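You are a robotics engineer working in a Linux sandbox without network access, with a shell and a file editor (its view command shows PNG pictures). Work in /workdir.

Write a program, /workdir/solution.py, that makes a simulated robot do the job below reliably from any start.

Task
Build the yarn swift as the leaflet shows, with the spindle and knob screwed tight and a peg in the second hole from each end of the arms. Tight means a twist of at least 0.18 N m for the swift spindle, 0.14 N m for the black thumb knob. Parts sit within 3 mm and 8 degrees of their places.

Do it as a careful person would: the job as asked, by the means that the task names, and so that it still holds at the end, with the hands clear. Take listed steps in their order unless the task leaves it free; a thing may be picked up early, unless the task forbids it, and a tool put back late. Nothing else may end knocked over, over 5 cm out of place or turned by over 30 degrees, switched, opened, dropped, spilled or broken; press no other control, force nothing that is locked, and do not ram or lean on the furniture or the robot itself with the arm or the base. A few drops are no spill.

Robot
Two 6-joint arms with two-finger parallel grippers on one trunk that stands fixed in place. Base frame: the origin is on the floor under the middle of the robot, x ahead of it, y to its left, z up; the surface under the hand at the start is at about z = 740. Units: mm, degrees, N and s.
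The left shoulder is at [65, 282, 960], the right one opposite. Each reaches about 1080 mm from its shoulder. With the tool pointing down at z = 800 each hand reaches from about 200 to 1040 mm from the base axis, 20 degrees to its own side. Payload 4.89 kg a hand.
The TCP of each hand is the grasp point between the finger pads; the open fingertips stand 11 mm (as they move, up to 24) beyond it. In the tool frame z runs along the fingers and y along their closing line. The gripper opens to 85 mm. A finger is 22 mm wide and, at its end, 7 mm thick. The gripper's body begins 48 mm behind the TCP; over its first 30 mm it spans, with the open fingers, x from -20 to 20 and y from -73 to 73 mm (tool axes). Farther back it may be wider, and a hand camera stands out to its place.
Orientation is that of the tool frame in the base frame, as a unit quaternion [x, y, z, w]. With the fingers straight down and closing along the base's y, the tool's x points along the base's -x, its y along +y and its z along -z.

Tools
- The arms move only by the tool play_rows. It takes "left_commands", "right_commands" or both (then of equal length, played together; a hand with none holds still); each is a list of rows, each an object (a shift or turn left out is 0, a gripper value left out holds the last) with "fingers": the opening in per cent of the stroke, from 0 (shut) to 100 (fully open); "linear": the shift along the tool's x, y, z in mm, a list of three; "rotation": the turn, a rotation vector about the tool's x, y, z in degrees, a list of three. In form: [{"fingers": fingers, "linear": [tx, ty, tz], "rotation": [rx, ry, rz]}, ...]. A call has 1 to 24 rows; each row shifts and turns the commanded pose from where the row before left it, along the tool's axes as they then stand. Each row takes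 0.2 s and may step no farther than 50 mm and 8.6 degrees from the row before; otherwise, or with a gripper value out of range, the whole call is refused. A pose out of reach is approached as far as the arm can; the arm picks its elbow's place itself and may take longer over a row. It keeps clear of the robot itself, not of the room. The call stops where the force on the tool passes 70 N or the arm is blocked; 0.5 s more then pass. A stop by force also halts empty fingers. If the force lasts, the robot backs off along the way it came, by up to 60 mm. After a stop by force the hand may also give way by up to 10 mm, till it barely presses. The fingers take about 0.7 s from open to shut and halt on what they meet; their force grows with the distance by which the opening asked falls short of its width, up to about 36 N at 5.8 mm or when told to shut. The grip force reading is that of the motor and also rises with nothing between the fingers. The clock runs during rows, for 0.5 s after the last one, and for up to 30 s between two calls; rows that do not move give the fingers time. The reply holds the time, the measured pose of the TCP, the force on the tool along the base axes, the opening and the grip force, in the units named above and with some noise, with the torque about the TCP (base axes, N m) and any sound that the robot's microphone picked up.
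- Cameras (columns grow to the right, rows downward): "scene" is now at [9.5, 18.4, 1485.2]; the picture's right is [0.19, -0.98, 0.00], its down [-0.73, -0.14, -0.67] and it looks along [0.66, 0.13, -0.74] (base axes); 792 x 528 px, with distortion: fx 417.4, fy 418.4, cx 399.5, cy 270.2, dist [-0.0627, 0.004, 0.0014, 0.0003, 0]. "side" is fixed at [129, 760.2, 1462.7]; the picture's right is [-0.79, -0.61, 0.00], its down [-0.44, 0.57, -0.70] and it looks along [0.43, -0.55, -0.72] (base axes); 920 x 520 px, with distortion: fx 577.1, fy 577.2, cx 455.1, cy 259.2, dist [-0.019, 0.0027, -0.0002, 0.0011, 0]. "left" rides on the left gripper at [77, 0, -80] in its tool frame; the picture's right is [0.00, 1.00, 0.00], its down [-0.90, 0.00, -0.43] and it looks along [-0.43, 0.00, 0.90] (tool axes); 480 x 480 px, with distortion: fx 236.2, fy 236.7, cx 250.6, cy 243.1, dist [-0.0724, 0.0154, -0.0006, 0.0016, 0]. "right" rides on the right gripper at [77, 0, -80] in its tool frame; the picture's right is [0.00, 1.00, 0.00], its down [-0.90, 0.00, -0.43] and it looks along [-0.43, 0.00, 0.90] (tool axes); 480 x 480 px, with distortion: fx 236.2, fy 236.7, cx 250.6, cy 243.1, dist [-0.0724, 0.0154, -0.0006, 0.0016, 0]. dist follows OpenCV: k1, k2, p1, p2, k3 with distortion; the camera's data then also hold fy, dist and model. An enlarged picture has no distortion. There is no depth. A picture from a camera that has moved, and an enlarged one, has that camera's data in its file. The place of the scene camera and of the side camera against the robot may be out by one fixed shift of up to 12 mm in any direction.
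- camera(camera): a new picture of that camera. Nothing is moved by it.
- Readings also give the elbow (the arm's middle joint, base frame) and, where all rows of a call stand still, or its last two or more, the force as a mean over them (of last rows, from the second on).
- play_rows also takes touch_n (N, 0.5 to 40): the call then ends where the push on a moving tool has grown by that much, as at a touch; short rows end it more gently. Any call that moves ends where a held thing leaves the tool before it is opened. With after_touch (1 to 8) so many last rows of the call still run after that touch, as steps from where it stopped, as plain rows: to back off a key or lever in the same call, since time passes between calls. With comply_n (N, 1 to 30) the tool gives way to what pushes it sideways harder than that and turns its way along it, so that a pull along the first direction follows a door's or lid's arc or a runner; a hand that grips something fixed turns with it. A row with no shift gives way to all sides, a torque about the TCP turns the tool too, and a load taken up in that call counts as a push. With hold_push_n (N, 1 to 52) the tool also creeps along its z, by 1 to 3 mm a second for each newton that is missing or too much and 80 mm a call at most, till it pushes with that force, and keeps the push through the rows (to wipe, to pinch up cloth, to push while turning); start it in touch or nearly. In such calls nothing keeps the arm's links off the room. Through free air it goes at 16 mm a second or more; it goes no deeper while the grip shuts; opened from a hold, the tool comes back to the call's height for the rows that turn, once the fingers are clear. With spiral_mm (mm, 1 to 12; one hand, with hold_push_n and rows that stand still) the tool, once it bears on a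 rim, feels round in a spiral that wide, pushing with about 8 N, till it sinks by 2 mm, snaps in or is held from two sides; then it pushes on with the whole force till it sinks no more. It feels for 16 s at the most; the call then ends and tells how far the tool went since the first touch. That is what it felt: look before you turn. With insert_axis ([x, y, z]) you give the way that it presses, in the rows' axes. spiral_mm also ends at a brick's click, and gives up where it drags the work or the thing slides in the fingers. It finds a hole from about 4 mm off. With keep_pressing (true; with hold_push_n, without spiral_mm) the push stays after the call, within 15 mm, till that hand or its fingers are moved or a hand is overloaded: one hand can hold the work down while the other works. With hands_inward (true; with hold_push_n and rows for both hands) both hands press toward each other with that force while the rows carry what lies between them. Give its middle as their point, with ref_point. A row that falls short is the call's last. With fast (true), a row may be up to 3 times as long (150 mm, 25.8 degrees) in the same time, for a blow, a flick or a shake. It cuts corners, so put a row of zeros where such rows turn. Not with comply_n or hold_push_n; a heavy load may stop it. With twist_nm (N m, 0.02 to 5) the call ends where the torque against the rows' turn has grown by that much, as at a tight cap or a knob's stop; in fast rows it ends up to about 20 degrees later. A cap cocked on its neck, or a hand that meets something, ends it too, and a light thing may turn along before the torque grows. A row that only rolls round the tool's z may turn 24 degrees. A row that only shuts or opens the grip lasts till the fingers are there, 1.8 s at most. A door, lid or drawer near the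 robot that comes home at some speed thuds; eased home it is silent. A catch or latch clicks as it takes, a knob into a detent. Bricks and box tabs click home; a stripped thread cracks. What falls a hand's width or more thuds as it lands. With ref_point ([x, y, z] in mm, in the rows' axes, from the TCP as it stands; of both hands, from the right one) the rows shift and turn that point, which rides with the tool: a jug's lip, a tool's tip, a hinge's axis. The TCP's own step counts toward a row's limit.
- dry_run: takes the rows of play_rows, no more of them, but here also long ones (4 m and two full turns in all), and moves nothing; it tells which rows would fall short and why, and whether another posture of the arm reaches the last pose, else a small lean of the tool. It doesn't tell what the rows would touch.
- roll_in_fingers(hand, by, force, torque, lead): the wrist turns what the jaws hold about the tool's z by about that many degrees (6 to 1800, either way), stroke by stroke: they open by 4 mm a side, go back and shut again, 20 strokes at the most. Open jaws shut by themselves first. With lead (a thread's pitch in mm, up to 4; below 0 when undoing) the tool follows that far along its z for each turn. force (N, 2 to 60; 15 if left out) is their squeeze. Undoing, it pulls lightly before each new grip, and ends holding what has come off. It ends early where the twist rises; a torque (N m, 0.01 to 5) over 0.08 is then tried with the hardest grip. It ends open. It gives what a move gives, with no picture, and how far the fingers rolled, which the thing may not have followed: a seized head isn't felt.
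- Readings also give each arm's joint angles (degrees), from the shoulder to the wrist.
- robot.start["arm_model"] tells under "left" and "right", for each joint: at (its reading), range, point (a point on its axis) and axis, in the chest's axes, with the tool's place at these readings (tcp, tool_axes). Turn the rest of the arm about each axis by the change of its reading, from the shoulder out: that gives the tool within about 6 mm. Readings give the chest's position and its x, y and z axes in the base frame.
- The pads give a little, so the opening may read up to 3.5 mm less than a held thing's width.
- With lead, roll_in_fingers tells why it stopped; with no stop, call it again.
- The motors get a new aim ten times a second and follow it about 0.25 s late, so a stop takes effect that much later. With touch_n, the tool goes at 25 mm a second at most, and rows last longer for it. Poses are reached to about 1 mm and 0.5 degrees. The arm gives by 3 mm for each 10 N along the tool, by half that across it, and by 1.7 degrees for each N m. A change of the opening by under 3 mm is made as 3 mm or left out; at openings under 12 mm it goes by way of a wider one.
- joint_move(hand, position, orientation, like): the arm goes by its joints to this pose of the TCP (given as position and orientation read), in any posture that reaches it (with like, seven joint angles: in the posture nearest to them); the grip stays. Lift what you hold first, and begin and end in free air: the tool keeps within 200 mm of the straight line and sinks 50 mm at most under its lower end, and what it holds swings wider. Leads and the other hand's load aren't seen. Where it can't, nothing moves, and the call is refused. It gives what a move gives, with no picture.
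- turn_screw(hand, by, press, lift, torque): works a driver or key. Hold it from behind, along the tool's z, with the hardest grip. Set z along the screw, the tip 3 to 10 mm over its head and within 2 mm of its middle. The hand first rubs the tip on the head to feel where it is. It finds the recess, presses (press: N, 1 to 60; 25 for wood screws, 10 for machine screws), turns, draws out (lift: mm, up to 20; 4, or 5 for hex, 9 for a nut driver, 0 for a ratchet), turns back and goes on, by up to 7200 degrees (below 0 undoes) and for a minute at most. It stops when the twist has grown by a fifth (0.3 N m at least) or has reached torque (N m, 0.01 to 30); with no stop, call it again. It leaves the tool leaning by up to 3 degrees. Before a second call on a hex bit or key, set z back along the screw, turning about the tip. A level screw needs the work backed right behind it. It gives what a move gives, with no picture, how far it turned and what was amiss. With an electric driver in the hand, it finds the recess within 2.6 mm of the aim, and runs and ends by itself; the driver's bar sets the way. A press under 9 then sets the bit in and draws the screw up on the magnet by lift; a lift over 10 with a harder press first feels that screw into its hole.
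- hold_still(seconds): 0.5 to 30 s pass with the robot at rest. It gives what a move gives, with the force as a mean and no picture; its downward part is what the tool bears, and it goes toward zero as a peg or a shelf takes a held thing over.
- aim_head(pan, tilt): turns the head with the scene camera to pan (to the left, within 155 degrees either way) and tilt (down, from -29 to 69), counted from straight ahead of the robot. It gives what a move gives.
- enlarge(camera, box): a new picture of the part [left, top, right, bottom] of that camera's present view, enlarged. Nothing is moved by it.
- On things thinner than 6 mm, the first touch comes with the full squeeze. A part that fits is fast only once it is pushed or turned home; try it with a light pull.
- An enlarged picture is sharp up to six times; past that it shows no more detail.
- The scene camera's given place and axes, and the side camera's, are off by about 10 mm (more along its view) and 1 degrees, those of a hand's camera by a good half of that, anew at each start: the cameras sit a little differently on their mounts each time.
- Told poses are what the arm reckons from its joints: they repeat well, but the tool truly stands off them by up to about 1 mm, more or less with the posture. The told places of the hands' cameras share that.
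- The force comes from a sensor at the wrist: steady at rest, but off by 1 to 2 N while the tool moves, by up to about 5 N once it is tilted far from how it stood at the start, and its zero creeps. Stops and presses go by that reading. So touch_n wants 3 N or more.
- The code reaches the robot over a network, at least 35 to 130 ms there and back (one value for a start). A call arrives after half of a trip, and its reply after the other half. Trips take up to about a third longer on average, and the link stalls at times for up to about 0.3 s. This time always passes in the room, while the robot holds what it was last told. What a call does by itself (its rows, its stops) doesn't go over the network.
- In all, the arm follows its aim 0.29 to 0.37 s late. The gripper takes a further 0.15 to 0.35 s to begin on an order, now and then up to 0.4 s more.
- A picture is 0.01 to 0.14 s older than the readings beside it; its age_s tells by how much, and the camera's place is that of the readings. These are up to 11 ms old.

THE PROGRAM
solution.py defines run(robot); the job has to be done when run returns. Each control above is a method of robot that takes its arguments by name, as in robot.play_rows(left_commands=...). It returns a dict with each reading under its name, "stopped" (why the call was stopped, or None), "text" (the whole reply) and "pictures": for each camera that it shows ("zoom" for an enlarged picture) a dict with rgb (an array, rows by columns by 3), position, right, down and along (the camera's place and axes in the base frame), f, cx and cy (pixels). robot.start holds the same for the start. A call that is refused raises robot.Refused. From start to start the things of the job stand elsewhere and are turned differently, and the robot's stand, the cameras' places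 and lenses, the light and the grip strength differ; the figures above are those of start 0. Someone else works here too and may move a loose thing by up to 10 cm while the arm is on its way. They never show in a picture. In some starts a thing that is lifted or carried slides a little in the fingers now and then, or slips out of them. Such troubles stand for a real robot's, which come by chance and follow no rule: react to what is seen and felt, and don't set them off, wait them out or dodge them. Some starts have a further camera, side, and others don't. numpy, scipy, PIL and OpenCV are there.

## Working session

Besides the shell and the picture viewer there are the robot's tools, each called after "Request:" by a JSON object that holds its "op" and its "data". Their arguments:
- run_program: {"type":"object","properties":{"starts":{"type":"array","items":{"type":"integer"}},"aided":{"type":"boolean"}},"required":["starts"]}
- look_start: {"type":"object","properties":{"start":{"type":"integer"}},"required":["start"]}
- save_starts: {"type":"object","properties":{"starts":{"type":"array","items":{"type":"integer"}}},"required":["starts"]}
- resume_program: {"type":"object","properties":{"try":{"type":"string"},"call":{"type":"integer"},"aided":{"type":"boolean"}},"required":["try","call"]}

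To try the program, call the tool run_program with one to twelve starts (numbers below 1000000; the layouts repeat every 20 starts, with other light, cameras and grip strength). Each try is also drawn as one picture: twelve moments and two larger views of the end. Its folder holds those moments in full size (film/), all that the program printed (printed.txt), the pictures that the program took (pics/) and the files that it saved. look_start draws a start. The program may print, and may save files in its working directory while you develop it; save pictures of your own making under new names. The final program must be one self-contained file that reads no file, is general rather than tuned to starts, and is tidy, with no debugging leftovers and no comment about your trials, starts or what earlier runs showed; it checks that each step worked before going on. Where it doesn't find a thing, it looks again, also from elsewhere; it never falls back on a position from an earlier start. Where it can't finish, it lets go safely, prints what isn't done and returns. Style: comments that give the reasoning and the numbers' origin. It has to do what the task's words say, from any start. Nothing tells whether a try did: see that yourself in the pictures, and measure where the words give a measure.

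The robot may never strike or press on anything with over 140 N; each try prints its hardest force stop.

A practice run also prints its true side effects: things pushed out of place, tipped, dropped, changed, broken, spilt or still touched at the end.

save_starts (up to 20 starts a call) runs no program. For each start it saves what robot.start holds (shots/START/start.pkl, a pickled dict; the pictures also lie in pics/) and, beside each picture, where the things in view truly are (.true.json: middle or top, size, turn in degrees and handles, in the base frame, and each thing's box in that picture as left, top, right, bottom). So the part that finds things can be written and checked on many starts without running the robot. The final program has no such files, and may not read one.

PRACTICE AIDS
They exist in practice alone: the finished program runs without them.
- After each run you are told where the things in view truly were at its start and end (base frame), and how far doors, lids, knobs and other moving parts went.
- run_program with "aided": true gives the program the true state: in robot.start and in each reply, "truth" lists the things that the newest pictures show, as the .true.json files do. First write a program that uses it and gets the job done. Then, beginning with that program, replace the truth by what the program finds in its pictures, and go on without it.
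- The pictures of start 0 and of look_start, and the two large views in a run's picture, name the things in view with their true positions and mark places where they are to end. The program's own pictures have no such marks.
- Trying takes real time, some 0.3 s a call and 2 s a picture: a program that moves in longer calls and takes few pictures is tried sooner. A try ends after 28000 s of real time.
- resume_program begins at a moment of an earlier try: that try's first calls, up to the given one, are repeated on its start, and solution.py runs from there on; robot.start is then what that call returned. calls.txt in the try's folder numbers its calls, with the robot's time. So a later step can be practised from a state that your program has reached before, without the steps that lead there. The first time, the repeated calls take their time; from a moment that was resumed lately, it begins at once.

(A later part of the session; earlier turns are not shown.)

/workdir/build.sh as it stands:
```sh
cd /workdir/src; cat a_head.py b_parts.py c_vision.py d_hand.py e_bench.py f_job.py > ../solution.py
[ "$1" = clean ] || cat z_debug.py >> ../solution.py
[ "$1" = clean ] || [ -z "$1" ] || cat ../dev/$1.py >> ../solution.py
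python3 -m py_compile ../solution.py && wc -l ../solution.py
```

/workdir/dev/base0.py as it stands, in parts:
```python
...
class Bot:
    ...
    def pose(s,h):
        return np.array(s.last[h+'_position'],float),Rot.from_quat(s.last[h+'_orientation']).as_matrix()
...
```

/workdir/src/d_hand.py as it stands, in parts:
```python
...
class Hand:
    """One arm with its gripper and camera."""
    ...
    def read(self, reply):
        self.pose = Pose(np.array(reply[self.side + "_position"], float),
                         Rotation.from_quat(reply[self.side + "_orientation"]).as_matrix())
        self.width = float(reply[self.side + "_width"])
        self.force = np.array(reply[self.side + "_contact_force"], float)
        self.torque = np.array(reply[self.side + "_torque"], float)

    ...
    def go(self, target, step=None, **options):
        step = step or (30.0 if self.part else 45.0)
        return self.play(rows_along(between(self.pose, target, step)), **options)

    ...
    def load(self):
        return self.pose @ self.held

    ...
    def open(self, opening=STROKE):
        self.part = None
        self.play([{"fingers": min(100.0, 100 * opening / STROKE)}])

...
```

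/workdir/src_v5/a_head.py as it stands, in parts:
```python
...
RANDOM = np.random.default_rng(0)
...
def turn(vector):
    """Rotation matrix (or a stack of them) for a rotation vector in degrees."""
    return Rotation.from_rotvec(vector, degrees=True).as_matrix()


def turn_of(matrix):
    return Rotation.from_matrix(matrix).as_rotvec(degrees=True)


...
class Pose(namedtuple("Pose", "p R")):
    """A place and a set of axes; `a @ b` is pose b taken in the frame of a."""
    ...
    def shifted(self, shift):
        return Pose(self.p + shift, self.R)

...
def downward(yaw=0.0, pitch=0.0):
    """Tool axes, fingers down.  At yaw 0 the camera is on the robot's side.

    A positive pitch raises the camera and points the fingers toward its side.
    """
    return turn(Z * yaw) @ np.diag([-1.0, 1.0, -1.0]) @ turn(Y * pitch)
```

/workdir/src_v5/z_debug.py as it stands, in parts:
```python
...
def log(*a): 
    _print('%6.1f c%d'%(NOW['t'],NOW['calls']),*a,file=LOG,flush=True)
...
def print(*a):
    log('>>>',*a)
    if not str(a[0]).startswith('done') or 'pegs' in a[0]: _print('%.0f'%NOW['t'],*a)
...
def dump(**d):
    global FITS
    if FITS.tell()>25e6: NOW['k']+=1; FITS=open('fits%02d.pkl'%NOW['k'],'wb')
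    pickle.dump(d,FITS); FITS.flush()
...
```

```bash
cd /workdir && cp -r src src_v6 && cat dev/xl.py | head -40 && cat > dev/m1.py <<'EOF'
def run(robot):
    h=Hand(robot,'right'); out=[]
    h.go(Pose(np.array([610.,-88,900]),downward()))
    def mv(tag,shifts,**o):
        R=downward()
        r=robot.play_rows(right_commands=[{'linear':(R.T@np.array(s,float)).tolist()} for s in shifts],**o)
        out.append((tag,np.sum(shifts,0),r['right_position'],r['right_orientation'],r['right_joint angles'],r['t']))
    mv('still',[[0,0,0]])
    for k in range(5): mv('still',[[0,0,0]])
    for k in range(8): mv('same4',[[-4,4,4],[4,-4,-4]])
    for k in range(6): mv('same4rest',[[-4,4,4],[4,-4,-4],[0,0,0],[0,0,0]])
    for k in range(8): mv('up10',[[0,0,10],[0,0,0],[0,0,-10],[0,0,0]])
    for d in (1,2,3,4,6,8,12,20): mv('up%d'%d,[[0,0,d],[0,0,0],[0,0,-d],[0,0,0]])
    for k in range(25): mv('x',[[0.1,0,10],[0,0,0],[0,0,-10],[0,0,0]])
    for k in range(25): mv('y',[[0,0.1,10],[0,0,0],[0,0,-10],[0,0,0]])
    for k in range(25): mv('z',[[0,0,9.9],[0,0,0],[0,0,-10],[0,0,0]])
    for k in range(25): mv('xd',[[-7.9,8,8],[0,0,0],[8,-8,-8],[0,0,0]])
    for k in range(25): mv('yd',[[-8,8.1,8],[0,0,0],[8,-8,-8],[0,0,0]])
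    for k in range(30): mv('creep',[[0,0,-0.3]])
    pickle.dump(out,open('m1.pkl','wb'))
EOF
sh build.sh m1
```

```text
# ---- experiment helpers
MOUNTS={11:([5.77,-5.3,-11.25,-0.09,-0.28,0.69],[2.0,0.14,-4.01,-0.53,-0.14,-0.01]),3:([4.76,7.15,4.64,0.13,-0.03,0.53],[-5.25,-0.6,5.3,-0.38,-0.31,-0.37])}
MOUNTS.update({4: ([2.77, -4.42, -12.0, 0.14, -0.03, 0.1], [-6.22, -1.76, 1.27, 0.85, 0.19, -1.07]), 0: ([5.6, -2.39, -0.71, 0.08, 0.16, -0.18], [2.51, 1.9, 1.42, -0.22, 0.22, 0.09]), 8: ([8.1, 2.52, -0.26, -0.59, -0.41, 0.52], [-0.8, -0.79, 4.7, 0.08, -0.18, -0.57]), 9: ([1.13, 5.06, 5.75, -0.47, -0.22, 0.12], [-2.3, -8.97, 19.26, -0.11, -0.54, -0.21]), 2: ([1.39, -1.81, 0.2, -0.03, -0.39, 0.98], [-5.96, 2.87, -3.48, 0.49, -0.24, 0.18]), 6: ([-0.8, -0.04, -3.13, -0.2, 0.09, -0.31], [0.34, -3.4, 1.25, -0.46, 0.13, -0.44])})
def setup(robot):
    b=Builder(robot); b.left.mount,b.right.mount=map(np.array,MOUNTS[START]); return b
def tr(tag=''):
    A=NOW.get('truth',[])
    s=' '.join('%s %s t%s y%s'%(k,[int(c) for c in t['centre']],int(t['tilt']),int(t['yaw'])) for k in ('notched','pale','dark','knob','peg') for t in A if k in t['name'].split())
    log(tag,s)
SHOT=[0]
def save(v,tag=''):
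    SHOT[0]+=1; cv2.imwrite('x%03d.jpg'%SHOT[0],v.rgb[...,::-1].astype(np.uint8)); tr('x%03d %s'%(SHOT[0],tag))
def brief(tag=''):
    A=NOW.get('truth',[])
    s=' '.join('%s t%d y%d'%(k,t['tilt'],t['yaw']) for k in ('pale','dark') for t in A if k in t['name'].split())
    s+=' | '+' '.join('%s t%d'%([int(c) for c in t['centre']],t['tilt']) for t in A if 'peg' in t['name'] and t['centre'][1]>-200)
    log(tag,s)
def npegs(): return sum('peg' in t['name'] and t['centre'][2]>850 for t in NOW['truth'])
_log=log
def log(*a):
    if not str(a[0]).startswith('  '): _log(*a)
def sane():
    P=[t for t in NOW['truth'] if 'peg' in t['name']]
    return all(t['tilt']<4 and 864<t['centre'][2] for t in P)
class Lite(Hand):
    def __init__(s,robot,side,mount):
        s.robot,s.side=robot,side; s.outward=1 if side=='left' else -1; s.base=np.array([60.,420*s.outward,960.]); s.mount=np.array(mount); s.part=s.held=s.origin=None
        s.read(robot.start); s.lens=None
    def glance(s): s.robot.enlarge(camera=s.side,box=[140,60,360,280])
def ball_box(L,p,size=60):
    v=View(L.robot.camera(camera='left')['pictures']['left'],L.mount) if L.lens is None else L.lens; L.lens=v
    u,w=v.project(np.array(p,float)); return [int(u-size/2),int(w-size/2),int(u+size/2),int(w+size/2)]
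def film(L,box,n,pts):
    out=[]
    for k in range(n):
        v=View(L.robot.enlarge(camera='left',box=box)['pictures']['zoom'],L.mount); row=[]
        for p in pts:
            g=upright(p); pose,q=_fit(PEG,[v],g,(3,3,0,0,0,4),Pose(g.p,v.camera.R),effort=500)
            row.append(np.r_[pose.points(Z*97)-g.points(Z*97),q])
2233 ../solution.py
```

Request:
{"op": "run_program", "data": {"starts": [50]}}

```text
start 50: the program ran to its end; ended at 265 s after 194 calls; force stops 0; side effects: none; picture: runs/045_start50/film.png
truly, at the start (base frame, mm): notched swift foot middle [779.0, -111.0, 752.0], turned 23.0 degrees; swift cross foot middle [773.0, 190.0, 756.0], turned 5.0 degrees; wooden spacer middle [704.0, -251.0, 757.0], turned -138.0 degrees; nylon bearing ring middle [707.0, -320.0, 750.0], turned 77.0 degrees; brass washer middle [650.0, -477.0, 748.0], turned 163.0 degrees; pale swift arm middle [720.0, 391.0, 755.0], turned 6.0 degrees; dark swift arm middle [729.0, 312.0, 755.0], turned 6.0 degrees; yarn peg middle [860.0, -275.0, 800.0], turned -90.0 degrees; yarn peg middle [860.0, -350.0, 800.0], turned -90.0 degrees; yarn peg middle [860.0, -425.0, 800.0], turned -90.0 degrees; yarn peg middle [780.0, -425.0, 800.0], turned -90.0 degrees; swift spindle middle [780.0, -275.0, 801.0], turned -90.0 degrees; black thumb knob middle [579.0, -447.0, 754.0], turned 137.0 degrees; parts board middle [745.0, -350.0, 754.0], turned -90.0 degrees; parts board middle [729.0, 312.0, 743.0], turned -84.0 degrees
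truly, at the end (base frame, mm): notched swift foot middle [779.0, -111.0, 752.0], turned 23.0 degrees; swift cross foot middle [773.0, 190.0, 756.0], turned 5.0 degrees; wooden spacer middle [704.0, -251.0, 757.0], turned -138.0 degrees; nylon bearing ring middle [707.0, -320.0, 750.0], turned 77.0 degrees; brass washer middle [650.0, -477.0, 748.0], turned 163.0 degrees; pale swift arm middle [720.0, 391.0, 755.0], turned 6.0 degrees; dark swift arm middle [729.0, 312.0, 755.0], turned 6.0 degrees; yarn peg middle [860.0, -275.0, 800.0], turned -90.0 degrees; yarn peg middle [860.0, -350.0, 800.0], turned -90.0 degrees; yarn peg middle [860.0, -425.0, 800.0], turned -90.0 degrees; yarn peg middle [780.0, -425.0, 800.0], turned -90.0 degrees; swift spindle middle [780.0, -275.0, 801.0], turned -90.0 degrees; black thumb knob middle [579.0, -447.0, 754.0], turned 137.0 degrees; parts board middle [745.0, -350.0, 754.0], turned -90.0 degrees; parts board middle [729.0, 312.0, 743.0], turned -84.0 degrees
```

```bash
cd /workdir && cat > dev/m1a.py <<'EOF'
import pickle,sys,numpy as np
np.set_printoptions(precision=2,suppress=True,linewidth=200)
o=pickle.load(open(sys.argv[1],'rb')); c=np.zeros(3); p0=np.array(o[0][2]); last=None
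for tag,s,p,q,j,t in o:
    c=c+s; print('%-9s'%tag,'cmd',c,'act',np.array(p)-p0,'err',np.array(p)-p0-c,np.array(j)-o[0][4])
EOF
python3 dev/m1a.py runs/045_start50/m1.pkl | cut -c1-140
```

```text
still     cmd [0. 0. 0.] act [0. 0. 0.] err [0. 0. 0.] [0. 0. 0. 0. 0. 0. 0.]
still     cmd [0. 0. 0.] act [0.  0.  0.1] err [0.  0.  0.1] [0. 0. 0. 0. 0. 0. 0.]
still     cmd [0. 0. 0.] act [0.  0.  0.1] err [0.  0.  0.1] [0. 0. 0. 0. 0. 0. 0.]
still     cmd [0. 0. 0.] act [0.  0.  0.1] err [0.  0.  0.1] [0. 0. 0. 0. 0. 0. 0.]
still     cmd [0. 0. 0.] act [0.  0.  0.1] err [0.  0.  0.1] [0. 0. 0. 0. 0. 0. 0.]
still     cmd [0. 0. 0.] act [0.  0.  0.1] err [0.  0.  0.1] [0. 0. 0. 0. 0. 0. 0.]
same4     cmd [0. 0. 0.] act [0.2 0.1 0.2] err [0.2 0.1 0.2] [ 0.   0.   0.  -0.1 -0.1  0.   0. ]
same4     cmd [0. 0. 0.] act [0.4 0.1 0.5] err [0.4 0.1 0.5] [ 0.   0.   0.  -0.1 -0.1  0.   0. ]
same4     cmd [0. 0. 0.] act [0.7 0.3 0.5] err [0.7 0.3 0.5] [ 0.   0.   0.  -0.1 -0.2  0.   0. ]
same4     cmd [0. 0. 0.] act [0.8 0.2 0.6] err [0.8 0.2 0.6] [-0.1  0.   0.  -0.2 -0.2  0.   0. ]
same4     cmd [0. 0. 0.] act [-0.1 -0.1  0.1] err [-0.1 -0.1  0.1] [ 0.  -0.1  0.   0.   0.   0.   0. ]
same4     cmd [0. 0. 0.] act [ 0.  -0.1  0.4] err [ 0.  -0.1  0.4] [ 0.  -0.1  0.   0.  -0.1  0.   0. ]
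same4     cmd [0. 0. 0.] act [ 0.  -0.1  0.6] err [ 0.  -0.1  0.6] [ 0.  -0.1  0.   0.  -0.1  0.   0. ]
same4     cmd [0. 0. 0.] act [ 0.4 -0.4  0.3] err [ 0.4 -0.4  0.3] [-0.1 -0.1  0.   0.  -0.1  0.   0. ]
same4rest cmd [0. 0. 0.] act [ 0.5 -0.3  0.5] err [ 0.5 -0.3  0.5] [-0.1 -0.1  0.   0.  -0.1  0.   0. ]
same4rest cmd [0. 0. 0.] act [ 0.7 -0.1  0.5] err [ 0.7 -0.1  0.5] [-0.1  0.   0.  -0.1 -0.1  0.   0. ]
same4rest cmd [0. 0. 0.] act [ 0.7 -0.1  0.4] err [ 0.7 -0.1  0.4] [-0.1  0.   0.  -0.1 -0.1  0.   0. ]
same4rest cmd [0. 0. 0.] act [ 0.7  0.1 -0.1] err [ 0.7  0.1 -0.1] [ 0.   0.   0.  -0.1 -0.1  0.   0. ]
same4rest cmd [0. 0. 0.] act [0.5 0.1 0.6] err [0.5 0.1 0.6] [ 0.   0.   0.  -0.1 -0.1  0.   0. ]
same4rest cmd [0. 0. 0.] act [ 0.7 -0.4  0. ] err [ 0.7 -0.4  0. ] [-0.1  0.   0.   0.  -0.1  0.   0. ]
up10      cmd [0. 0. 0.] act [ 0.6 -0.4  0.2] err [ 0.6 -0.4  0.2] [-0.1  0.   0.  -0.1 -0.1  0.   0. ]
up10      cmd [0. 0. 0.] act [ 0.6 -0.4  0.3] err [ 0.6 -0.4  0.3] [-0.1 -0.1  0.  -0.1 -0.1  0.   0. ]
up10      cmd [0. 0. 0.] act [ 0.6 -0.5  0.4] err [ 0.6 -0.5  0.4] [-0.1 -0.1  0.  -0.1 -0.1  0.   0. ]
up10      cmd [0. 0. 0.] act [ 0.6 -0.5  0.3] err [ 0.6 -0.5  0.3] [-0.1 -0.1  0.   0.  -0.1  0.   0. ]
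up10      cmd [0. 0. 0.] act [ 0.6 -0.6  0.4] err [ 0.6 -0.6  0.4] [-0.1 -0.1  0.   0.  -0.1  0.   0. ]
up10      cmd [0. 0. 0.] act [ 0.5 -0.6  0.4] err [ 0.5 -0.6  0.4] [-0.1 -0.1  0.   0.  -0.1  0.   0. ]
up10      cmd [0. 0. 0.] act [ 0.5 -0.6  0.4] err [ 0.5 -0.6  0.4] [-0.1 -0.1  0.   0.  -0.1  0.   0. ]
up10      cmd [0. 0. 0.] act [ 0.5 -0.6  0.2] err [ 0.5 -0.6  0.2] [-0.1 -0.1  0.   0.  -0.1  0.   0. ]
up1       cmd [0. 0. 0.] act [ 0.5 -0.7  0.5] err [ 0.5 -0.7  0.5] [-0.1 -0.1  0.   0.  -0.1  0.   0. ]
up2       cmd [0. 0. 0.] act [ 0.6 -0.6  0.5] err [ 0.6 -0.6  0.5] [-0.1 -0.1  0.   0.  -0.1  0.   0. ]
up3       cmd [0. 0. 0.] act [ 0.6 -0.6  0.1] err [ 0.6 -0.6  0.1] [-0.1 -0.1  0.   0.  -0.1  0.   0. ]
up4       cmd [0. 0. 0.] act [ 0.6 -0.6  0.2] err [ 0.6 -0.6  0.2] [-0.1 -0.1  0.   0.  -0.1  0.   0. ]
up6       cmd [0. 0. 0.] act [ 0.7 -0.6  0.3] err [ 0.7 -0.6  0.3] [-0.1 -0.1  0.  -0.1 -0.1  0.   0. ]
up8       cmd [0. 0. 0.] act [ 0.6 -0.6  0. ] err [ 0.6 -0.6  0. ] [-0.1  0.   0.   0.  -0.1  0.   0. ]
up12      cmd [0. 0. 0.] act [ 0.7 -0.6  0.6] err [ 0.7 -0.6  0.6] [-0.1 -0.1  0.  -0.1 -0.2  0.   0. ]
up20      cmd [0. 0. 0.] act [ 0.5 -0.7  0.4] err [ 0.5 -0.7  0.4] [-0.1 -0.1  0.   0.  -0.1  0.   0. ]
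x         cmd [0.1 0.  0. ] act [ 0.4 -0.9 -0.1] err [ 0.3 -0.9 -0.1] [-0.1 -0.1  0.   0.   0.   0.   0. ]
x         cmd [0.2 0.  0. ] act [ 0.5 -0.9  0.2] err [ 0.3 -0.9  0.2] [-0.1 -0.1  0.   0.  -0.1  0.   0. ]
x         cmd [0.3 0.  0. ] act [ 0.6 -0.8  0.4] err [ 0.3 -0.8  0.4] [-0.1 -0.1  0.  -0.1 -0.1  0.   0. ]
x         cmd [0.4 0.  0. ] act [ 0.6 -0.7  0.6] err [ 0.2 -0.7  0.6] [-0.1 -0.1  0.   0.  -0.1  0.   0. ]
x         cmd [0.5 0.  0. ] act [ 1.  -0.6  0.1] err [ 0.5 -0.6  0.1] [-0.1  0.   0.  -0.1 -0.1  0.   0. ]
x         cmd [0.6 0.  0. ] act [ 0.9 -0.6  0.6] err [ 0.3 -0.6  0.6] [-0.1 -0.1  0.  -0.1 -0.1  0.   0. ]
x         cmd [0.7 0.  0. ] act [ 1.2 -0.5  0. ] err [ 0.5 -0.5  0. ] [-0.1  0.   0.  -0.2 -0.1  0.  -0.1]
x         cmd [0.8 0.  0. ] act [ 1.1 -0.6  0.3] err [ 0.3 -0.6  0.3] [-0.1  0.   0.  -0.1 -0.1  0.  -0.1]
x         cmd [0.9 0.  0. ] act [ 1.1 -0.6  0.4] err [ 0.2 -0.6  0.4] [-0.1  0.   0.  -0.1 -0.1  0.  -0.1]
x         cmd [1. 0. 0.] act [ 1.  -0.7  0.4] err [ 0.  -0.7  0.4] [-0.1  0.   0.  -0.1 -0.1  0.  -0.1]
x         cmd [1.1 0.  0. ] act [ 1.5 -0.6  0.2] err [ 0.4 -0.6  0.2] [-0.1  0.   0.  -0.2 -0.1  0.  -0.1]
x         cmd [1.2 0.  0. ] act [ 1.4 -0.6  0.5] err [ 0.2 -0.6  0.5] [-0.1  0.   0.  -0.2 -0.2  0.  -0.1]
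x         cmd [1.3 0.  0. ] act [ 1.3 -0.7  0.4] err [-0.  -0.7  0.4] [-0.1  0.   0.  -0.2 -0.2  0.  -0.1]
x         cmd [1.4 0.  0. ] act [ 1.3 -0.7  0.2] err [-0.1 -0.7  0.2] [-0.1  0.   0.  -0.2 -0.1  0.  -0.1]
x         cmd [1.5 0.  0. ] act [ 2.4 -0.6 -0.1] err [ 0.9 -0.6 -0.1] [-0.2  0.1  0.  -0.3 -0.1  0.  -0.1]
x         cmd [1.6 0.  0. ] act [ 2.4 -0.3 -0.1] err [ 0.8 -0.3 -0.1] [-0.1  0.1  0.  -0.3 -0.2  0.  -0.1]
x         cmd [1.7 0.  0. ] act [ 2.4 -0.3  0.4] err [ 0.7 -0.3  0.4] [-0.1  0.1  0.  -0.3 -0.2  0.  -0.1]
x         cmd [1.8 0.  0. ] act [ 2.2 -0.4  0.1] err [ 0.4 -0.4  0.1] [-0.1  0.1  0.  -0.3 -0.2  0.  -0.1]
x         cmd [1.9 0.  0. ] act [ 2.1 -0.4  0.3] err [ 0.2 -0.4  0.3] [-0.1  0.1  0.  -0.3 -0.2  0.  -0.1]
x         cmd [2. 0. 0.] act [ 2.8 -0.3 -0.1] err [ 0.8 -0.3 -0.1] [-0.1  0.2  0.  -0.4 -0.2  0.  -0.1]
x         cmd [2.1 0.  0. ] act [ 2.8 -0.3  0.3] err [ 0.7 -0.3  0.3] [-0.1  0.1  0.  -0.4 -0.2  0.  -0.1]
x         cmd [2.2 0.  0. ] act [ 2.6 -0.3  0.2] err [ 0.4 -0.3  0.2] [-0.1  0.1  0.  -0.4 -0.2  0.  -0.1]
x         cmd [2.3 0.  0. ] act [ 2.6 -0.4  0.4] err [ 0.3 -0.4  0.4] [-0.1  0.1  0.  -0.4 -0.2  0.  -0.1]
x         cmd [2.4 0.  0. ] act [ 2.9 -0.3 -0.3] err [ 0.5 -0.3 -0.3] [-0.1  0.2  0.  -0.4 -0.2  0.  -0.1]
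x         cmd [2.5 0.  0. ] act [ 2.8 -0.3  0.1] err [ 0.3 -0.3  0.1] [-0.1  0.1  0.  -0.4 -0.2  0.  -0.1]
y         cmd [2.5 0.1 0. ] act [ 2.7 -0.3  0.3] err [ 0.2 -0.4  0.3] [-0.1  0.2  0.  -0.4 -0.2  0.  -0.1]
y         cmd [2.5 0.2 0. ] act [ 2.6 -0.3  0.2] err [ 0.1 -0.5  0.2] [-0.1  0.2  0.  -0.4 -0.2  0.  -0.1]
y         cmd [2.5 0.3 0. ] act [ 2.6 -0.4  0.3] err [ 0.1 -0.7  0.3] [-0.1  0.2  0.  -0.4 -0.2  0.  -0.1]
y         cmd [2.5 0.4 0. ] act [2.6 0.6 0.4] err [0.1 0.2 0.4] [-0.1  0.2  0.  -0.5 -0.3  0.   0. ]
y         cmd [2.5 0.5 0. ] act [ 2.7  0.6 -0.3] err [ 0.2  0.1 -0.3] [-0.1  0.2  0.  -0.5 -0.2  0.   0. ]
y         cmd [2.5 0.6 0. ] act [2.7 0.6 0. ] err [0.2 0.  0. ] [-0.1  0.2  0.  -0.5 -0.2  0.   0. ]
y         cmd [2.5 0.7 0. ] act [2.5 0.6 0.6] err [-0.  -0.1  0.6] [-0.1  0.2  0.  -0.5 -0.3  0.   0. ]
y         cmd [2.5 0.8 0. ] act [ 2.6  0.6 -0.2] err [ 0.1 -0.2 -0.2] [-0.1  0.2  0.  -0.5 -0.2  0.   0. ]
y         cmd [2.5 0.9 0. ] act [2.6 0.5 0.1] err [ 0.1 -0.4  0.1] [-0.1  0.2  0.  -0.5 -0.2  0.   0. ]
y         cmd [2.5 1.  0. ] act [2.8 0.6 0.3] err [ 0.3 -0.4  0.3] [-0.1  0.2  0.  -0.5 -0.3  0.   0. ]
y         cmd [2.5 1.1 0. ] act [2.7 0.6 0.4] err [ 0.2 -0.5  0.4] [-0.1  0.2  0.  -0.5 -0.3  0.   0. ]
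y         cmd [2.5 1.2 0. ] act [2.7 0.6 0.4] err [ 0.2 -0.6  0.4] [-0.1  0.2  0.  -0.5 -0.3  0.   0. ]
y         cmd [2.5 1.3 0. ] act [2.8 1.7 0.2] err [0.3 0.4 0.2] [ 0.   0.3  0.  -0.6 -0.3  0.   0.1]
y         cmd [2.5 1.4 0. ] act [ 2.8  1.7 -0.2] err [ 0.3  0.3 -0.2] [ 0.   0.3  0.  -0.6 -0.2  0.   0.1]
y         cmd [2.5 1.5 0. ] act [2.9 1.7 0.2] err [0.4 0.2 0.2] [ 0.   0.3  0.  -0.6 -0.3  0.   0.1]
y         cmd [2.5 1.6 0. ] act [ 2.7  1.6 -0.1] err [ 0.2  0.  -0.1] [ 0.   0.3  0.  -0.5 -0.2  0.   0.1]
y         cmd [2.5 1.7 0. ] act [2.8 1.6 0.3] err [ 0.3 -0.1  0.3] [ 0.   0.3  0.  -0.6 -0.3  0.   0.1]
y         cmd [2.5 1.8 0. ] act [2.8 1.6 0.3] err [ 0.3 -0.2  0.3] [ 0.   0.3  0.  -0.6 -0.3  0.   0.1]
y         cmd [2.5 1.9 0. ] act [2.8 1.5 0.2] err [ 0.3 -0.4  0.2] [ 0.   0.3  0.  -0.6 -0.3  0.   0.1]
y         cmd [2.5 2.  0. ] act [2.8 1.7 0.1] err [ 0.3 -0.3  0.1] [ 0.   0.3  0.  -0.6 -0.3  0.   0.1]
y         cmd [2.5 2.1 0. ] act [2.7 1.7 0.5] err [ 0.2 -0.4  0.5] [ 0.   0.2  0.  -0.6 -0.3  0.   0.1]
y         cmd [2.5 2.2 0. ] act [2.6 1.8 0.3] err [ 0.1 -0.4  0.3] [ 0.   0.3  0.  -0.6 -0.3  0.   0.1]
y         cmd [2.5 2.3 0. ] act [2.9 1.9 0.7] err [ 0.4 -0.4  0.7] [ 0.   0.3  0.  -0.6 -0.4  0.   0.1]
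y         cmd [2.5 2.4 0. ] act [ 2.8  2.  -0.2] err [ 0.3 -0.4 -0.2] [ 0.   0.3  0.  -0.6 -0.3  0.   0.1]
y         cmd [2.5 2.5 0. ] act [2.9 2.  0.1] err [ 0.4 -0.5  0.1] [ 0.   0.3  0.  -0.6 -0.3  0.   0.1]
z         cmd [ 2.5  2.5 -0.1] act [3.1 2.1 0.1] err [ 0.6 -0.4  0.2] [ 0.1  0.3  0.  -0.7 -0.3  0.   0.1]
z         cmd [ 2.5  2.5 -0.2] act [ 2.9  2.1 -0.2] err [ 0.4 -0.4 -0. ] [ 0.1  0.3  0.  -0.6 -0.3  0.   0.1]
z         cmd [ 2.5  2.5 -0.3] act [ 2.8  2.1 -0.4] err [ 0.3 -0.4 -0.1] [ 0.1  0.3  0.  -0.6 -0.2  0.   0.1]
z         cmd [ 2.5  2.5 -0.4] act [ 2.8  2.  -0.4] err [ 0.3 -0.5 -0. ] [ 0.1  0.4  0.  -0.6 -0.2  0.   0.1]
z         cmd [ 2.5  2.5 -0.5] act [ 3.   2.  -0.1] err [ 0.5 -0.5  0.4] [ 0.1  0.4  0.  -0.6 -0.3  0.   0.1]
z         cmd [ 2.5  2.5 -0.6] act [ 3.1  2.  -0.1] err [ 0.6 -0.5  0.5] [ 0.1  0.4  0.  -0.6 -0.3  0.   0.1]
z         cmd [ 2.5  2.5 -0.7] act [ 3.2  2.  -0.8] err [ 0.7 -0.5 -0.1] [ 0.1  0.4  0.  -0.6 -0.2  0.   0.1]
z         cmd [ 2.5  2.5 -0.8] act [ 3.3  2.  -0.5] err [ 0.8 -0.5  0.3] [ 0.   0.4  0.  -0.7 -0.2  0.   0.1]
z         cmd [ 2.5  2.5 -0.9] act [ 3.2  2.  -0.7] err [ 0.7 -0.5  0.2] [ 0.1  0.4  0.  -0.6 -0.2  0.   0.1]
z         cmd [ 2.5  2.5 -1. ] act [ 3.3  2.  -0.9] err [ 0.8 -0.5  0.1] [ 0.1  0.4  0.  -0.6 -0.2  0.   0.1]
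z         cmd [ 2.5  2.5 -1.1] act [ 3.3  2.  -0.5] err [ 0.8 -0.5  0.6] [ 0.1  0.4  0.  -0.7 -0.2  0.   0.1]
z         cmd [ 2.5  2.5 -1.2] act [ 3.3  2.  -0.8] err [ 0.8 -0.5  0.4] [ 0.1  0.5  0.  -0.7 -0.2  0.   0.1]
z         cmd [ 2.5  2.5 -1.3] act [ 3.2  2.2 -1.2] err [ 0.7 -0.3  0.1] [ 0.1  0.5  0.  -0.6 -0.2  0.   0.1]
z         cmd [ 2.5  2.5 -1.4] act [ 3.1  2.2 -1.4] err [ 0.6 -0.3 -0. ] [ 0.1  0.5  0.  -0.6 -0.1  0.   0.1]
z         cmd [ 2.5  2.5 -1.5] act [ 3.3  2.2 -1.6] err [ 0.8 -0.3 -0.1] [ 0.1  0.5  0.  -0.6 -0.1  0.   0.1]
z         cmd [ 2.5  2.5 -1.6] act [ 2.4  2.1 -1.3] err [-0.1 -0.4  0.3] [ 0.1  0.4  0.  -0.5 -0.1  0.   0.1]
z         cmd [ 2.5  2.5 -1.7] act [ 2.5  2.1 -1.3] err [-0.  -0.4  0.4] [ 0.1  0.4  0.  -0.5 -0.1  0.   0.1]
z         cmd [ 2.5  2.5 -1.8] act [ 2.7  2.2 -1.6] err [ 0.2 -0.3  0.2] [ 0.1  0.5  0.  -0.5 -0.1  0.   0.1]
z         cmd [ 2.5  2.5 -1.9] act [ 2.8  2.2 -1.8] err [ 0.3 -0.3  0.1] [ 0.1  0.5  0.  -0.5 -0.1  0.   0.1]
z         cmd [ 2.5  2.5 -2. ] act [ 2.9  2.2 -1.5] err [ 0.4 -0.3  0.5] [ 0.1  0.5  0.  -0.6 -0.1  0.   0.1]
z         cmd [ 2.5  2.5 -2.1] act [ 2.8  2.2 -1.7] err [ 0.3 -0.3  0.4] [ 0.1  0.5  0.  -0.5 -0.1  0.   0.1]
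z         cmd [ 2.5  2.5 -2.2] act [ 3.   2.2 -2. ] err [ 0.5 -0.3  0.2] [ 0.1  0.5  0.  -0.6  0.   0.   0.1]
z         cmd [ 2.5  2.5 -2.3] act [ 3.1  2.3 -2.3] err [ 0.6 -0.2 -0. ] [ 0.1  0.5  0.  -0.5  0.   0.   0.1]
z         cmd [ 2.5  2.5 -2.4] act [ 2.9  2.2 -2.1] err [ 0.4 -0.3  0.3] [ 0.1  0.5  0.  -0.5  0.   0.   0.1]
z         cmd [ 2.5  2.5 -2.5] act [ 2.9  2.2 -2.2] err [ 0.4 -0.3  0.3] [ 0.1  0.5  0.  -0.5  0.   0.   0.1]
xd        cmd [ 2.6  2.5 -2.5] act [ 3.   2.3 -2.2] err [ 0.4 -0.2  0.3] [ 0.1  0.5  0.  -0.5  0.   0.   0.1]
xd        cmd [ 2.7  2.5 -2.5] act [ 3.4  2.3 -2.2] err [ 0.7 -0.2  0.3] [ 0.1  0.6  0.  -0.6  0.   0.   0.1]
xd        cmd [ 2.8  2.5 -2.5] act [ 3.3  2.7 -2.4] err [0.5 0.2 0.1] [ 0.1  0.6  0.  -0.6  0.   0.   0.2]
xd        cmd [ 2.9  2.5 -2.5] act [ 3.3  2.4 -2.3] err [ 0.4 -0.1  0.2] [ 0.1  0.6  0.  -0.6  0.   0.   0.1]
xd        cmd [ 3.   2.5 -2.5] act [ 3.4  2.5 -2.2] err [ 0.4 -0.   0.3] [ 0.1  0.6  0.  -0.6 -0.1  0.   0.1]
xd        cmd [ 3.1  2.5 -2.5] act [ 3.4  2.2 -2.3] err [ 0.3 -0.3  0.2] [ 0.   0.6  0.  -0.6  0.   0.   0.1]
xd        cmd [ 3.2  2.5 -2.5] act [ 3.3  2.  -2.2] err [ 0.1 -0.5  0.3] [ 0.   0.5  0.  -0.6  0.   0.   0.1]
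xd        cmd [ 3.3  2.5 -2.5] act [ 3.6  2.4 -2.1] err [ 0.3 -0.1  0.4] [ 0.1  0.6  0.  -0.7 -0.1  0.   0.1]
xd        cmd [ 3.4  2.5 -2.5] act [ 4.2  2.4 -2.2] err [ 0.8 -0.1  0.3] [ 0.   0.7  0.  -0.8 -0.1  0.   0.1]
xd        cmd [ 3.5  2.5 -2.5] act [ 4.   2.2 -1.9] err [ 0.5 -0.3  0.6] [ 0.   0.6  0.  -0.7 -0.1  0.   0.1]
xd        cmd [ 3.6  2.5 -2.5] act [ 4.1  2.1 -2. ] err [ 0.5 -0.4  0.5] [ 0.   0.6  0.  -0.7 -0.1  0.   0.1]
xd        cmd [ 3.7  2.5 -2.5] act [ 3.9  2.2 -2. ] err [ 0.2 -0.3  0.5] [ 0.   0.6  0.  -0.7 -0.1  0.   0.1]
xd        cmd [ 3.8  2.5 -2.5] act [ 4.2  2.3 -2. ] err [ 0.4 -0.2  0.5] [ 0.   0.6  0.  -0.8 -0.1  0.   0.1]
xd        cmd [ 3.9  2.5 -2.5] act [ 4.1  2.2 -2.1] err [ 0.2 -0.3  0.4] [ 0.   0.6  0.  -0.7 -0.1  0.   0.1]
xd        cmd [ 4.   2.5 -2.5] act [ 4.2  2.4 -2.3] err [ 0.2 -0.1  0.2] [ 0.   0.7  0.  -0.7 -0.1  0.   0.1]
xd        cmd [ 4.1  2.5 -2.5] act [ 4.2  2.5 -2.3] err [ 0.1 -0.   0.2] [ 0.   0.7  0.  -0.8 -0.1  0.   0.1]
xd        cmd [ 4.2  2.5 -2.5] act [ 4.3  2.5 -2.3] err [ 0.1 -0.   0.2] [ 0.   0.7  0.  -0.8 -0.1  0.   0.1]
xd        cmd [ 4.3  2.5 -2.5] act [ 4.4  2.7 -2.4] err [0.1 0.2 0.1] [ 0.1  0.7  0.  -0.8 -0.1  0.   0.1]
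xd        cmd [ 4.4  2.5 -2.5] act [ 5.   2.1 -2.2] err [ 0.6 -0.4  0.3] [ 0.   0.7  0.  -0.9 -0.1  0.   0.1]
xd        cmd [ 4.5  2.5 -2.5] act [ 5.   2.1 -2.3] err [ 0.5 -0.4  0.2] [ 0.   0.7  0.  -0.8 -0.1  0.   0.1]
xd        cmd [ 4.6  2.5 -2.5] act [ 5.1  2.3 -2.3] err [ 0.5 -0.2  0.2] [ 0.   0.7  0.  -0.9 -0.1  0.   0.1]
xd        cmd [ 4.7  2.5 -2.5] act [ 5.2  2.3 -2.5] err [ 0.5 -0.2 -0. ] [ 0.   0.8  0.  -0.9 -0.1  0.   0.1]
xd        cmd [ 4.8  2.5 -2.5] act [ 5.4  2.4 -2.5] err [ 0.6 -0.1 -0. ] [ 0.   0.8  0.  -0.9 -0.1  0.   0.1]
xd        cmd [ 4.9  2.5 -2.5] act [ 5.5  2.6 -2. ] err [0.6 0.1 0.5] [ 0.   0.8  0.  -1.  -0.2  0.   0.1]
xd        cmd [ 5.   2.5 -2.5] act [ 5.3  2.6 -2.2] err [0.3 0.1 0.3] [ 0.   0.8  0.  -1.  -0.2  0.   0.1]
yd        cmd [ 5.   2.6 -2.5] act [ 5.3  2.7 -2.5] err [ 0.3  0.1 -0. ] [ 0.   0.8  0.  -1.  -0.1  0.   0.1]
yd        cmd [ 5.   2.7 -2.5] act [ 5.4  2.1 -2.6] err [ 0.4 -0.6 -0.1] [ 0.   0.8  0.  -0.9 -0.1  0.   0. ]
yd        cmd [ 5.   2.8 -2.5] act [ 5.4  2.4 -2.3] err [ 0.4 -0.4  0.2] [ 0.   0.8  0.  -1.  -0.2  0.   0.1]
yd        cmd [ 5.   2.9 -2.5] act [ 5.1  2.8 -2.7] err [ 0.1 -0.1 -0.2] [ 0.1  0.8  0.  -0.9 -0.1  0.   0.1]
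yd        cmd [ 5.   3.  -2.5] act [ 5.4  2.7 -2.1] err [ 0.4 -0.3  0.4] [ 0.   0.8  0.  -1.  -0.2  0.   0.1]
yd        cmd [ 5.   3.1 -2.5] act [ 5.8  3.2 -2.2] err [0.8 0.1 0.3] [ 0.1  0.9  0.  -1.1 -0.2  0.   0.1]
yd        cmd [ 5.   3.2 -2.5] act [ 5.1  3.2 -2.5] err [ 0.1  0.  -0. ] [ 0.1  0.8  0.  -0.9 -0.2  0.   0.1]
yd        cmd [ 5.   3.3 -2.5] act [ 5.   3.3 -2.8] err [ 0.  -0.  -0.3] [ 0.1  0.8  0.  -0.9 -0.1  0.   0.1]
yd        cmd [ 5.   3.4 -2.5] act [ 5.9  2.9 -2.4] err [ 0.9 -0.5  0.1] [ 0.   0.9  0.  -1.1 -0.2  0.   0.1]
yd        cmd [ 5.   3.5 -2.5] act [ 5.7  3.1 -2.1] err [ 0.7 -0.4  0.4] [ 0.1  0.8  0.  -1.1 -0.2  0.   0.1]
yd        cmd [ 5.   3.6 -2.5] act [ 5.4  3.2 -2. ] err [ 0.4 -0.4  0.5] [ 0.1  0.8  0.  -1.  -0.2  0.   0.1]
yd        cmd [ 5.   3.7 -2.5] act [ 5.4  3.2 -2.1] err [ 0.4 -0.5  0.4] [ 0.1  0.8  0.  -1.  -0.2  0.   0.1]
yd        cmd [ 5.   3.8 -2.5] act [ 5.3  3.  -2.2] err [ 0.3 -0.8  0.3] [ 0.1  0.8  0.  -1.  -0.2  0.   0.1]
yd        cmd [ 5.   3.9 -2.5] act [ 5.1  4.3 -2.5] err [ 0.1  0.4 -0. ] [ 0.2  0.9  0.  -1.1 -0.2  0.   0.2]
yd        cmd [ 5.   4.  -2.5] act [ 5.2  4.1 -2.5] err [ 0.2  0.1 -0. ] [ 0.2  0.9  0.  -1.1 -0.2  0.   0.2]
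yd        cmd [ 5.   4.1 -2.5] act [ 5.   4.1 -2.6] err [ 0.   0.  -0.1] [ 0.2  0.9  0.  -1.  -0.2  0.   0.2]
yd        cmd [ 5.   4.2 -2.5] act [ 5.   3.9 -2.1] err [ 0.  -0.3  0.4] [ 0.1  0.8  0.  -1.1 -0.2  0.   0.2]
yd        cmd [ 5.   4.3 -2.5] act [ 5.2  3.8 -2.3] err [ 0.2 -0.5  0.2] [ 0.1  0.8  0.  -1.1 -0.2  0.   0.2]
yd        cmd [ 5.   4.4 -2.5] act [ 5.5  3.9 -2.6] err [ 0.5 -0.5 -0.1] [ 0.1  0.9  0.  -1.1 -0.2  0.   0.2]
yd        cmd [ 5.   4.5 -2.5] act [ 5.4  4.5 -2.4] err [0.4 0.  0.1] [ 0.2  0.9  0.  -1.2 -0.2  0.   0.2]
yd        cmd [ 5.   4.6 -2.5] act [ 5.4  3.9 -2.6] err [ 0.4 -0.7 -0.1] [ 0.1  0.9  0.  -1.1 -0.2  0.   0.2]
yd        cmd [ 5.   4.7 -2.5] act [ 5.4  4.6 -2.7] err [ 0.4 -0.1 -0.2] [ 0.2  1.   0.  -1.2 -0.2  0.   0.2]
yd        cmd [ 5.   4.8 -2.5] act [ 5.   4.5 -2.4] err [ 0.  -0.3  0.1] [ 0.2  0.9  0.  -1.1 -0.2  0.   0.3]
yd        cmd [ 5.   4.9 -2.5] act [ 5.1  4.6 -2.6] err [ 0.1 -0.3 -0.1] [ 0.2  0.9  0.  -1.1 -0.2  0.   0.3]
yd        cmd [ 5.   5.  -2.5] act [ 5.1  4.7 -2.5] err [ 0.1 -0.3 -0. ] [ 0.2  0.9  0.  -1.1 -0.2  0.   0.3]
creep     cmd [ 5.   5.  -2.8] act [ 5.1  4.8 -2.5] err [ 0.1 -0.2  0.3] [ 0.2  0.9  0.  -1.1 -0.2  0.   0.3]
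creep     cmd [ 5.   5.  -3.1] act [ 5.1  4.8 -2.5] err [ 0.1 -0.2  0.6] [ 0.2  0.9  0.  -1.1 -0.2  0.   0.3]
creep     cmd [ 5.   5.  -3.4] act [ 5.   4.9 -3.4] err [ 0.  -0.1 -0. ] [ 0.2  1.   0.  -1.1 -0.1  0.   0.3]
creep     cmd [ 5.   5.  -3.7] act [ 5.   4.9 -3.4] err [ 0.  -0.1  0.3] [ 0.2  1.   0.  -1.1 -0.1  0.   0.3]
creep     cmd [ 5.  5. -4.] act [ 5.   4.9 -3.4] err [ 0.  -0.1  0.6] [ 0.2  1.   0.  -1.1 -0.1  0.   0.3]
creep     cmd [ 5.   5.  -4.3] act [ 5.3  4.8 -4.5] err [ 0.3 -0.2 -0.2] [ 0.2  1.   0.  -1.   0.1  0.   0.3]
creep     cmd [ 5.   5.  -4.6] act [ 5.4  4.8 -4.5] err [ 0.4 -0.2  0.1] [ 0.2  1.   0.  -1.   0.1  0.   0.3]
creep     cmd [ 5.   5.  -4.9] act [ 5.4  4.8 -4.5] err [ 0.4 -0.2  0.4] [ 0.2  1.   0.  -1.   0.1  0.   0.3]
creep     cmd [ 5.   5.  -5.2] act [ 5.2  5.  -5.3] err [ 0.2  0.  -0.1] [ 0.2  1.1  0.  -0.9  0.2  0.   0.3]
creep     cmd [ 5.   5.  -5.5] act [ 5.2  5.  -5.3] err [0.2 0.  0.2] [ 0.2  1.1  0.  -0.9  0.2  0.   0.3]
creep     cmd [ 5.   5.  -5.8] act [ 5.3  5.  -5.3] err [0.3 0.  0.5] [ 0.2  1.1  0.  -0.9  0.2  0.   0.3]
creep     cmd [ 5.   5.  -6.1] act [ 5.2  5.  -5.3] err [0.2 0.  0.8] [ 0.2  1.1  0.  -0.9  0.2  0.   0.3]
creep     cmd [ 5.   5.  -6.4] act [ 5.1  4.7 -6.4] err [ 0.1 -0.3 -0. ] [ 0.2  1.2  0.  -0.9  0.3  0.   0.3]
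creep     cmd [ 5.   5.  -6.7] act [ 5.   4.7 -6.4] err [ 0.  -0.3  0.3] [ 0.2  1.2  0.  -0.9  0.3  0.   0.3]
creep     cmd [ 5.  5. -7.] act [ 5.   4.7 -6.4] err [ 0.  -0.3  0.6] [ 0.2  1.2  0.  -0.9  0.3  0.   0.3]
creep     cmd [ 5.   5.  -7.3] act [ 5.2  4.8 -7.3] err [ 0.2 -0.2 -0. ] [ 0.2  1.2  0.  -0.8  0.5  0.   0.3]
creep     cmd [ 5.   5.  -7.6] act [ 5.2  4.8 -7.3] err [ 0.2 -0.2  0.3] [ 0.2  1.2  0.  -0.8  0.5  0.   0.3]
creep     cmd [ 5.   5.  -7.9] act [ 5.2  4.8 -7.3] err [ 0.2 -0.2  0.6] [ 0.2  1.2  0.  -0.8  0.5  0.   0.3]
creep     cmd [ 5.   5.  -8.2] act [ 5.5  4.9 -8.5] err [ 0.5 -0.1 -0.3] [ 0.2  1.3  0.  -0.8  0.6  0.   0.3]
creep     cmd [ 5.   5.  -8.5] act [ 5.4  4.9 -8.4] err [ 0.4 -0.1  0.1] [ 0.2  1.3  0.  -0.8  0.6  0.   0.3]
creep     cmd [ 5.   5.  -8.8] act [ 5.4  4.9 -8.5] err [ 0.4 -0.1  0.3] [ 0.2  1.3  0.  -0.8  0.6  0.   0.3]
creep     cmd [ 5.   5.  -9.1] act [ 5.4  4.9 -8.5] err [ 0.4 -0.1  0.6] [ 0.2  1.3  0.  -0.8  0.6  0.   0.3]
creep     cmd [ 5.   5.  -9.4] act [ 5.3  4.8 -9.2] err [ 0.3 -0.2  0.2] [ 0.2  1.4  0.  -0.7  0.7  0.   0.3]
creep     cmd [ 5.   5.  -9.7] act [ 5.2  4.8 -9.1] err [ 0.2 -0.2  0.6] [ 0.2  1.4  0.  -0.7  0.7  0.   0.3]
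creep     cmd [  5.   5. -10.] act [ 5.2  4.8 -9.1] err [ 0.2 -0.2  0.9] [ 0.2  1.4  0.  -0.7  0.7  0.   0.3]
creep     cmd [  5.    5.  -10.3] act [  5.2   4.7 -10.2] err [ 0.2 -0.3  0.1] [ 0.2  1.5  0.  -0.6  0.8  0.   0.3]
creep     cmd [  5.    5.  -10.6] act [  5.1   4.7 -10.1] err [ 0.1 -0.3  0.5] [ 0.2  1.4  0.  -0.6  0.8  0.   0.3]
creep     cmd [  5.    5.  -10.9] act [  5.2   4.7 -10.1] err [ 0.2 -0.3  0.8] [ 0.2  1.4  0.  -0.6  0.8  0.   0.3]
creep     cmd [  5.    5.  -11.2] act [  5.2   5.1 -11.3] err [ 0.2  0.1 -0.1] [ 0.2  1.5  0.  -0.6  1.   0.   0.3]
creep     cmd [  5.    5.  -11.5] act [  5.2   5.1 -11.2] err [0.2 0.1 0.3] [ 0.2  1.5  0.  -0.6  1.   0.   0.3]
```

```bash
cd /workdir && cat > dev/m2.py <<'EOF'
def run(robot):
    h=Hand(robot,'right'); out=[]
    P=Pose(np.array([610.,-88,900]),downward())
    h.go(P)
    cmd=[P]
    def rec(tag,r):
        h.read(r); out.append((tag,cmd[0].p-P.p,h.pose.p-cmd[0].p,turn_of(h.pose.R@cmd[0].R.T),r['t'],r['text'] if tag=='jm0' else ''))
    def mv(tag,shifts,rot=(0,0,0),**o):
        R=cmd[0].R
        r=robot.play_rows(right_commands=[{'linear':(R.T@np.array(s,float)).tolist(),'rotation':list(rot)} for s in shifts],**o)
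        cmd[0]=Pose(cmd[0].p+np.sum(shifts,0),R@turn(np.array(rot,float)*len(shifts))); rec(tag,r)
    def jm(tag,T):
        r=robot.joint_move(hand='right',position=T.p.tolist(),orientation=Rotation.from_matrix(T.R).as_quat().tolist())
        cmd[0]=T; rec(tag,r)
    jm('jm0',P)
    for k in range(10): jm('jm',P.shifted(np.array([0.13,0.21,0.07])*k))
    for k in range(6): jm('jmrot',Pose(P.p,downward(0.2*k,0.15*k)))
    for k in range(6):
        jm('jmfar',Pose(P.p+RANDOM.uniform(-1,1,3)*[100,100,5],downward(RANDOM.uniform(-3,3),RANDOM.uniform(-3,3))))
        mv('  low',[[0,0,-4.07]]*3,touch_n=4)
        for _ in range(3): mv('  low',[[0,0,-3.7]],touch_n=4)
    for k in range(2):
        jm('jmfar',Pose(P.p+RANDOM.uniform(-1,1,3)*[100,100,5],downward(RANDOM.uniform(-3,3),RANDOM.uniform(-3,3))))
        for _ in range(6): mv('  low1',[[0,0,-1]])
    jm('jm45',Pose(P.p,downward(40)))
    for k in range(10): mv('y',[[0,0.25,0]])
    for k in range(10): mv('rot',[[0,0,0]],rot=(0.2,0,0))
    pickle.dump(out,open('m1.pkl','wb'))
EOF
sh build.sh m2; cat > dev/m2a.py <<'EOF'
import pickle,sys,numpy as np
np.set_printoptions(precision=2,suppress=True,linewidth=200,floatmode='fixed',sign=' ')
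for tag,c,e,r,t,x in pickle.load(open(sys.argv[1],'rb')): print('%-7s'%tag,'err',e,'rot',r,t,x[:600])
EOF
```

```text
2241 ../solution.py
```

Request:
{"op": "run_program", "data": {"starts": [50], "aided": true}}

```text
start 50: the program crashed; ended at 46 s after 46 calls; force stops 0; side effects: none; picture: runs/046_start50/film.png
truly, at the start (base frame, mm): notched swift foot middle [779.0, -111.0, 752.0], turned 23.0 degrees; swift cross foot middle [773.0, 190.0, 756.0], turned 5.0 degrees; wooden spacer middle [704.0, -251.0, 757.0], turned -138.0 degrees; nylon bearing ring middle [707.0, -320.0, 750.0], turned 77.0 degrees; brass washer middle [650.0, -477.0, 748.0], turned 163.0 degrees; pale swift arm middle [720.0, 391.0, 755.0], turned 6.0 degrees; dark swift arm middle [729.0, 312.0, 755.0], turned 6.0 degrees; yarn peg middle [860.0, -275.0, 800.0], turned -90.0 degrees; yarn peg middle [860.0, -350.0, 800.0], turned -90.0 degrees; yarn peg middle [860.0, -425.0, 800.0], turned -90.0 degrees; yarn peg middle [780.0, -425.0, 800.0], turned -90.0 degrees; swift spindle middle [780.0, -275.0, 801.0], turned -90.0 degrees; black thumb knob middle [579.0, -447.0, 754.0], turned 137.0 degrees; parts board middle [745.0, -350.0, 754.0], turned -90.0 degrees; parts board middle [729.0, 312.0, 743.0], turned -84.0 degrees
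truly, at the end (base frame, mm): notched swift foot middle [779.0, -111.0, 752.0], turned 23.0 degrees; swift cross foot middle [773.0, 190.0, 756.0], turned 5.0 degrees; wooden spacer middle [704.0, -251.0, 757.0], turned -138.0 degrees; nylon bearing ring middle [707.0, -320.0, 750.0], turned 77.0 degrees; brass washer middle [650.0, -477.0, 748.0], turned 163.0 degrees; pale swift arm middle [720.0, 391.0, 755.0], turned 6.0 degrees; dark swift arm middle [729.0, 312.0, 755.0], turned 6.0 degrees; yarn peg middle [860.0, -275.0, 800.0], turned -90.0 degrees; yarn peg middle [860.0, -350.0, 800.0], turned -90.0 degrees; yarn peg middle [860.0, -425.0, 800.0], turned -90.0 degrees; yarn peg middle [780.0, -425.0, 800.0], turned -90.0 degrees; swift spindle middle [780.0, -275.0, 801.0], turned -90.0 degrees; black thumb knob middle [579.0, -447.0, 754.0], turned 137.0 degrees; parts board middle [745.0, -350.0, 754.0], turned -90.0 degrees; parts board middle [729.0, 312.0, 743.0], turned -84.0 degrees
Traceback (most recent call last):
  File "solution.py", line 2232, in run
    jm('jmfar',Pose(P.p+RANDOM.uniform(-1,1,3)*[100,100,5],downward(RANDOM.uniform(-3,3),RANDOM.uniform(-3,3))))
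    ~~^^^^^^^^^^^^^^^^^^^^^^^^^^^^^^^^^^^^^^^^^^^^^^^^^^^^^^^^^^^^^^^^^^^^^^^^^^^^^^^^^^^^^^^^^^^^^^^^^^^^^^^^^^
  File "solution.py", line 2226, in jm
    r=robot.joint_move(hand='right',position=T.p.tolist(),orientation=Rotation.from_matrix(T.R).as_quat().tolist())
Refused: it found no way there; nothing moved
```

```bash
cd /workdir && python3 dev/m2a.py runs/046_start50/m1.pkl
```

```text
Traceback (most recent call last):
  File "/workdir/dev/m2a.py", line 3, in <module>
    for tag,c,e,r,t,x in pickle.load(open(sys.argv[1],'rb')): print('%-7s'%tag,'err',e,'rot',r,t,x[:600])
                                     ~~~~^^^^^^^^^^^^^^^^^^
FileNotFoundError: [Errno 2] No such file or directory: 'runs/046_start50/m1.pkl'
```

```bash
cd /workdir && python3 - <<'EOF'
s=open('dev/m2.py').read()
s=s.replace("        r=robot.joint_move(hand='right',position=T.p.tolist(),orientation=Rotation.from_matrix(T.R).as_quat().tolist())\n","        try: r=robot.joint_move(hand='right',position=T.p.tolist(),orientation=Rotation.from_matrix(T.R).as_quat().tolist())\n        except robot.Refused as e: log('refused',T.p,e); return\n")
s=s.replace("    h.go(P)\n","    l=Hand(robot,'left'); log(l.pose.p); l.go(Pose(np.array([450.,480,1010]),downward())); h.go(P)\n")
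open('dev/m2.py','w').write(s)
EOF
sh build.sh m2
```

```text
2242 ../solution.py
```

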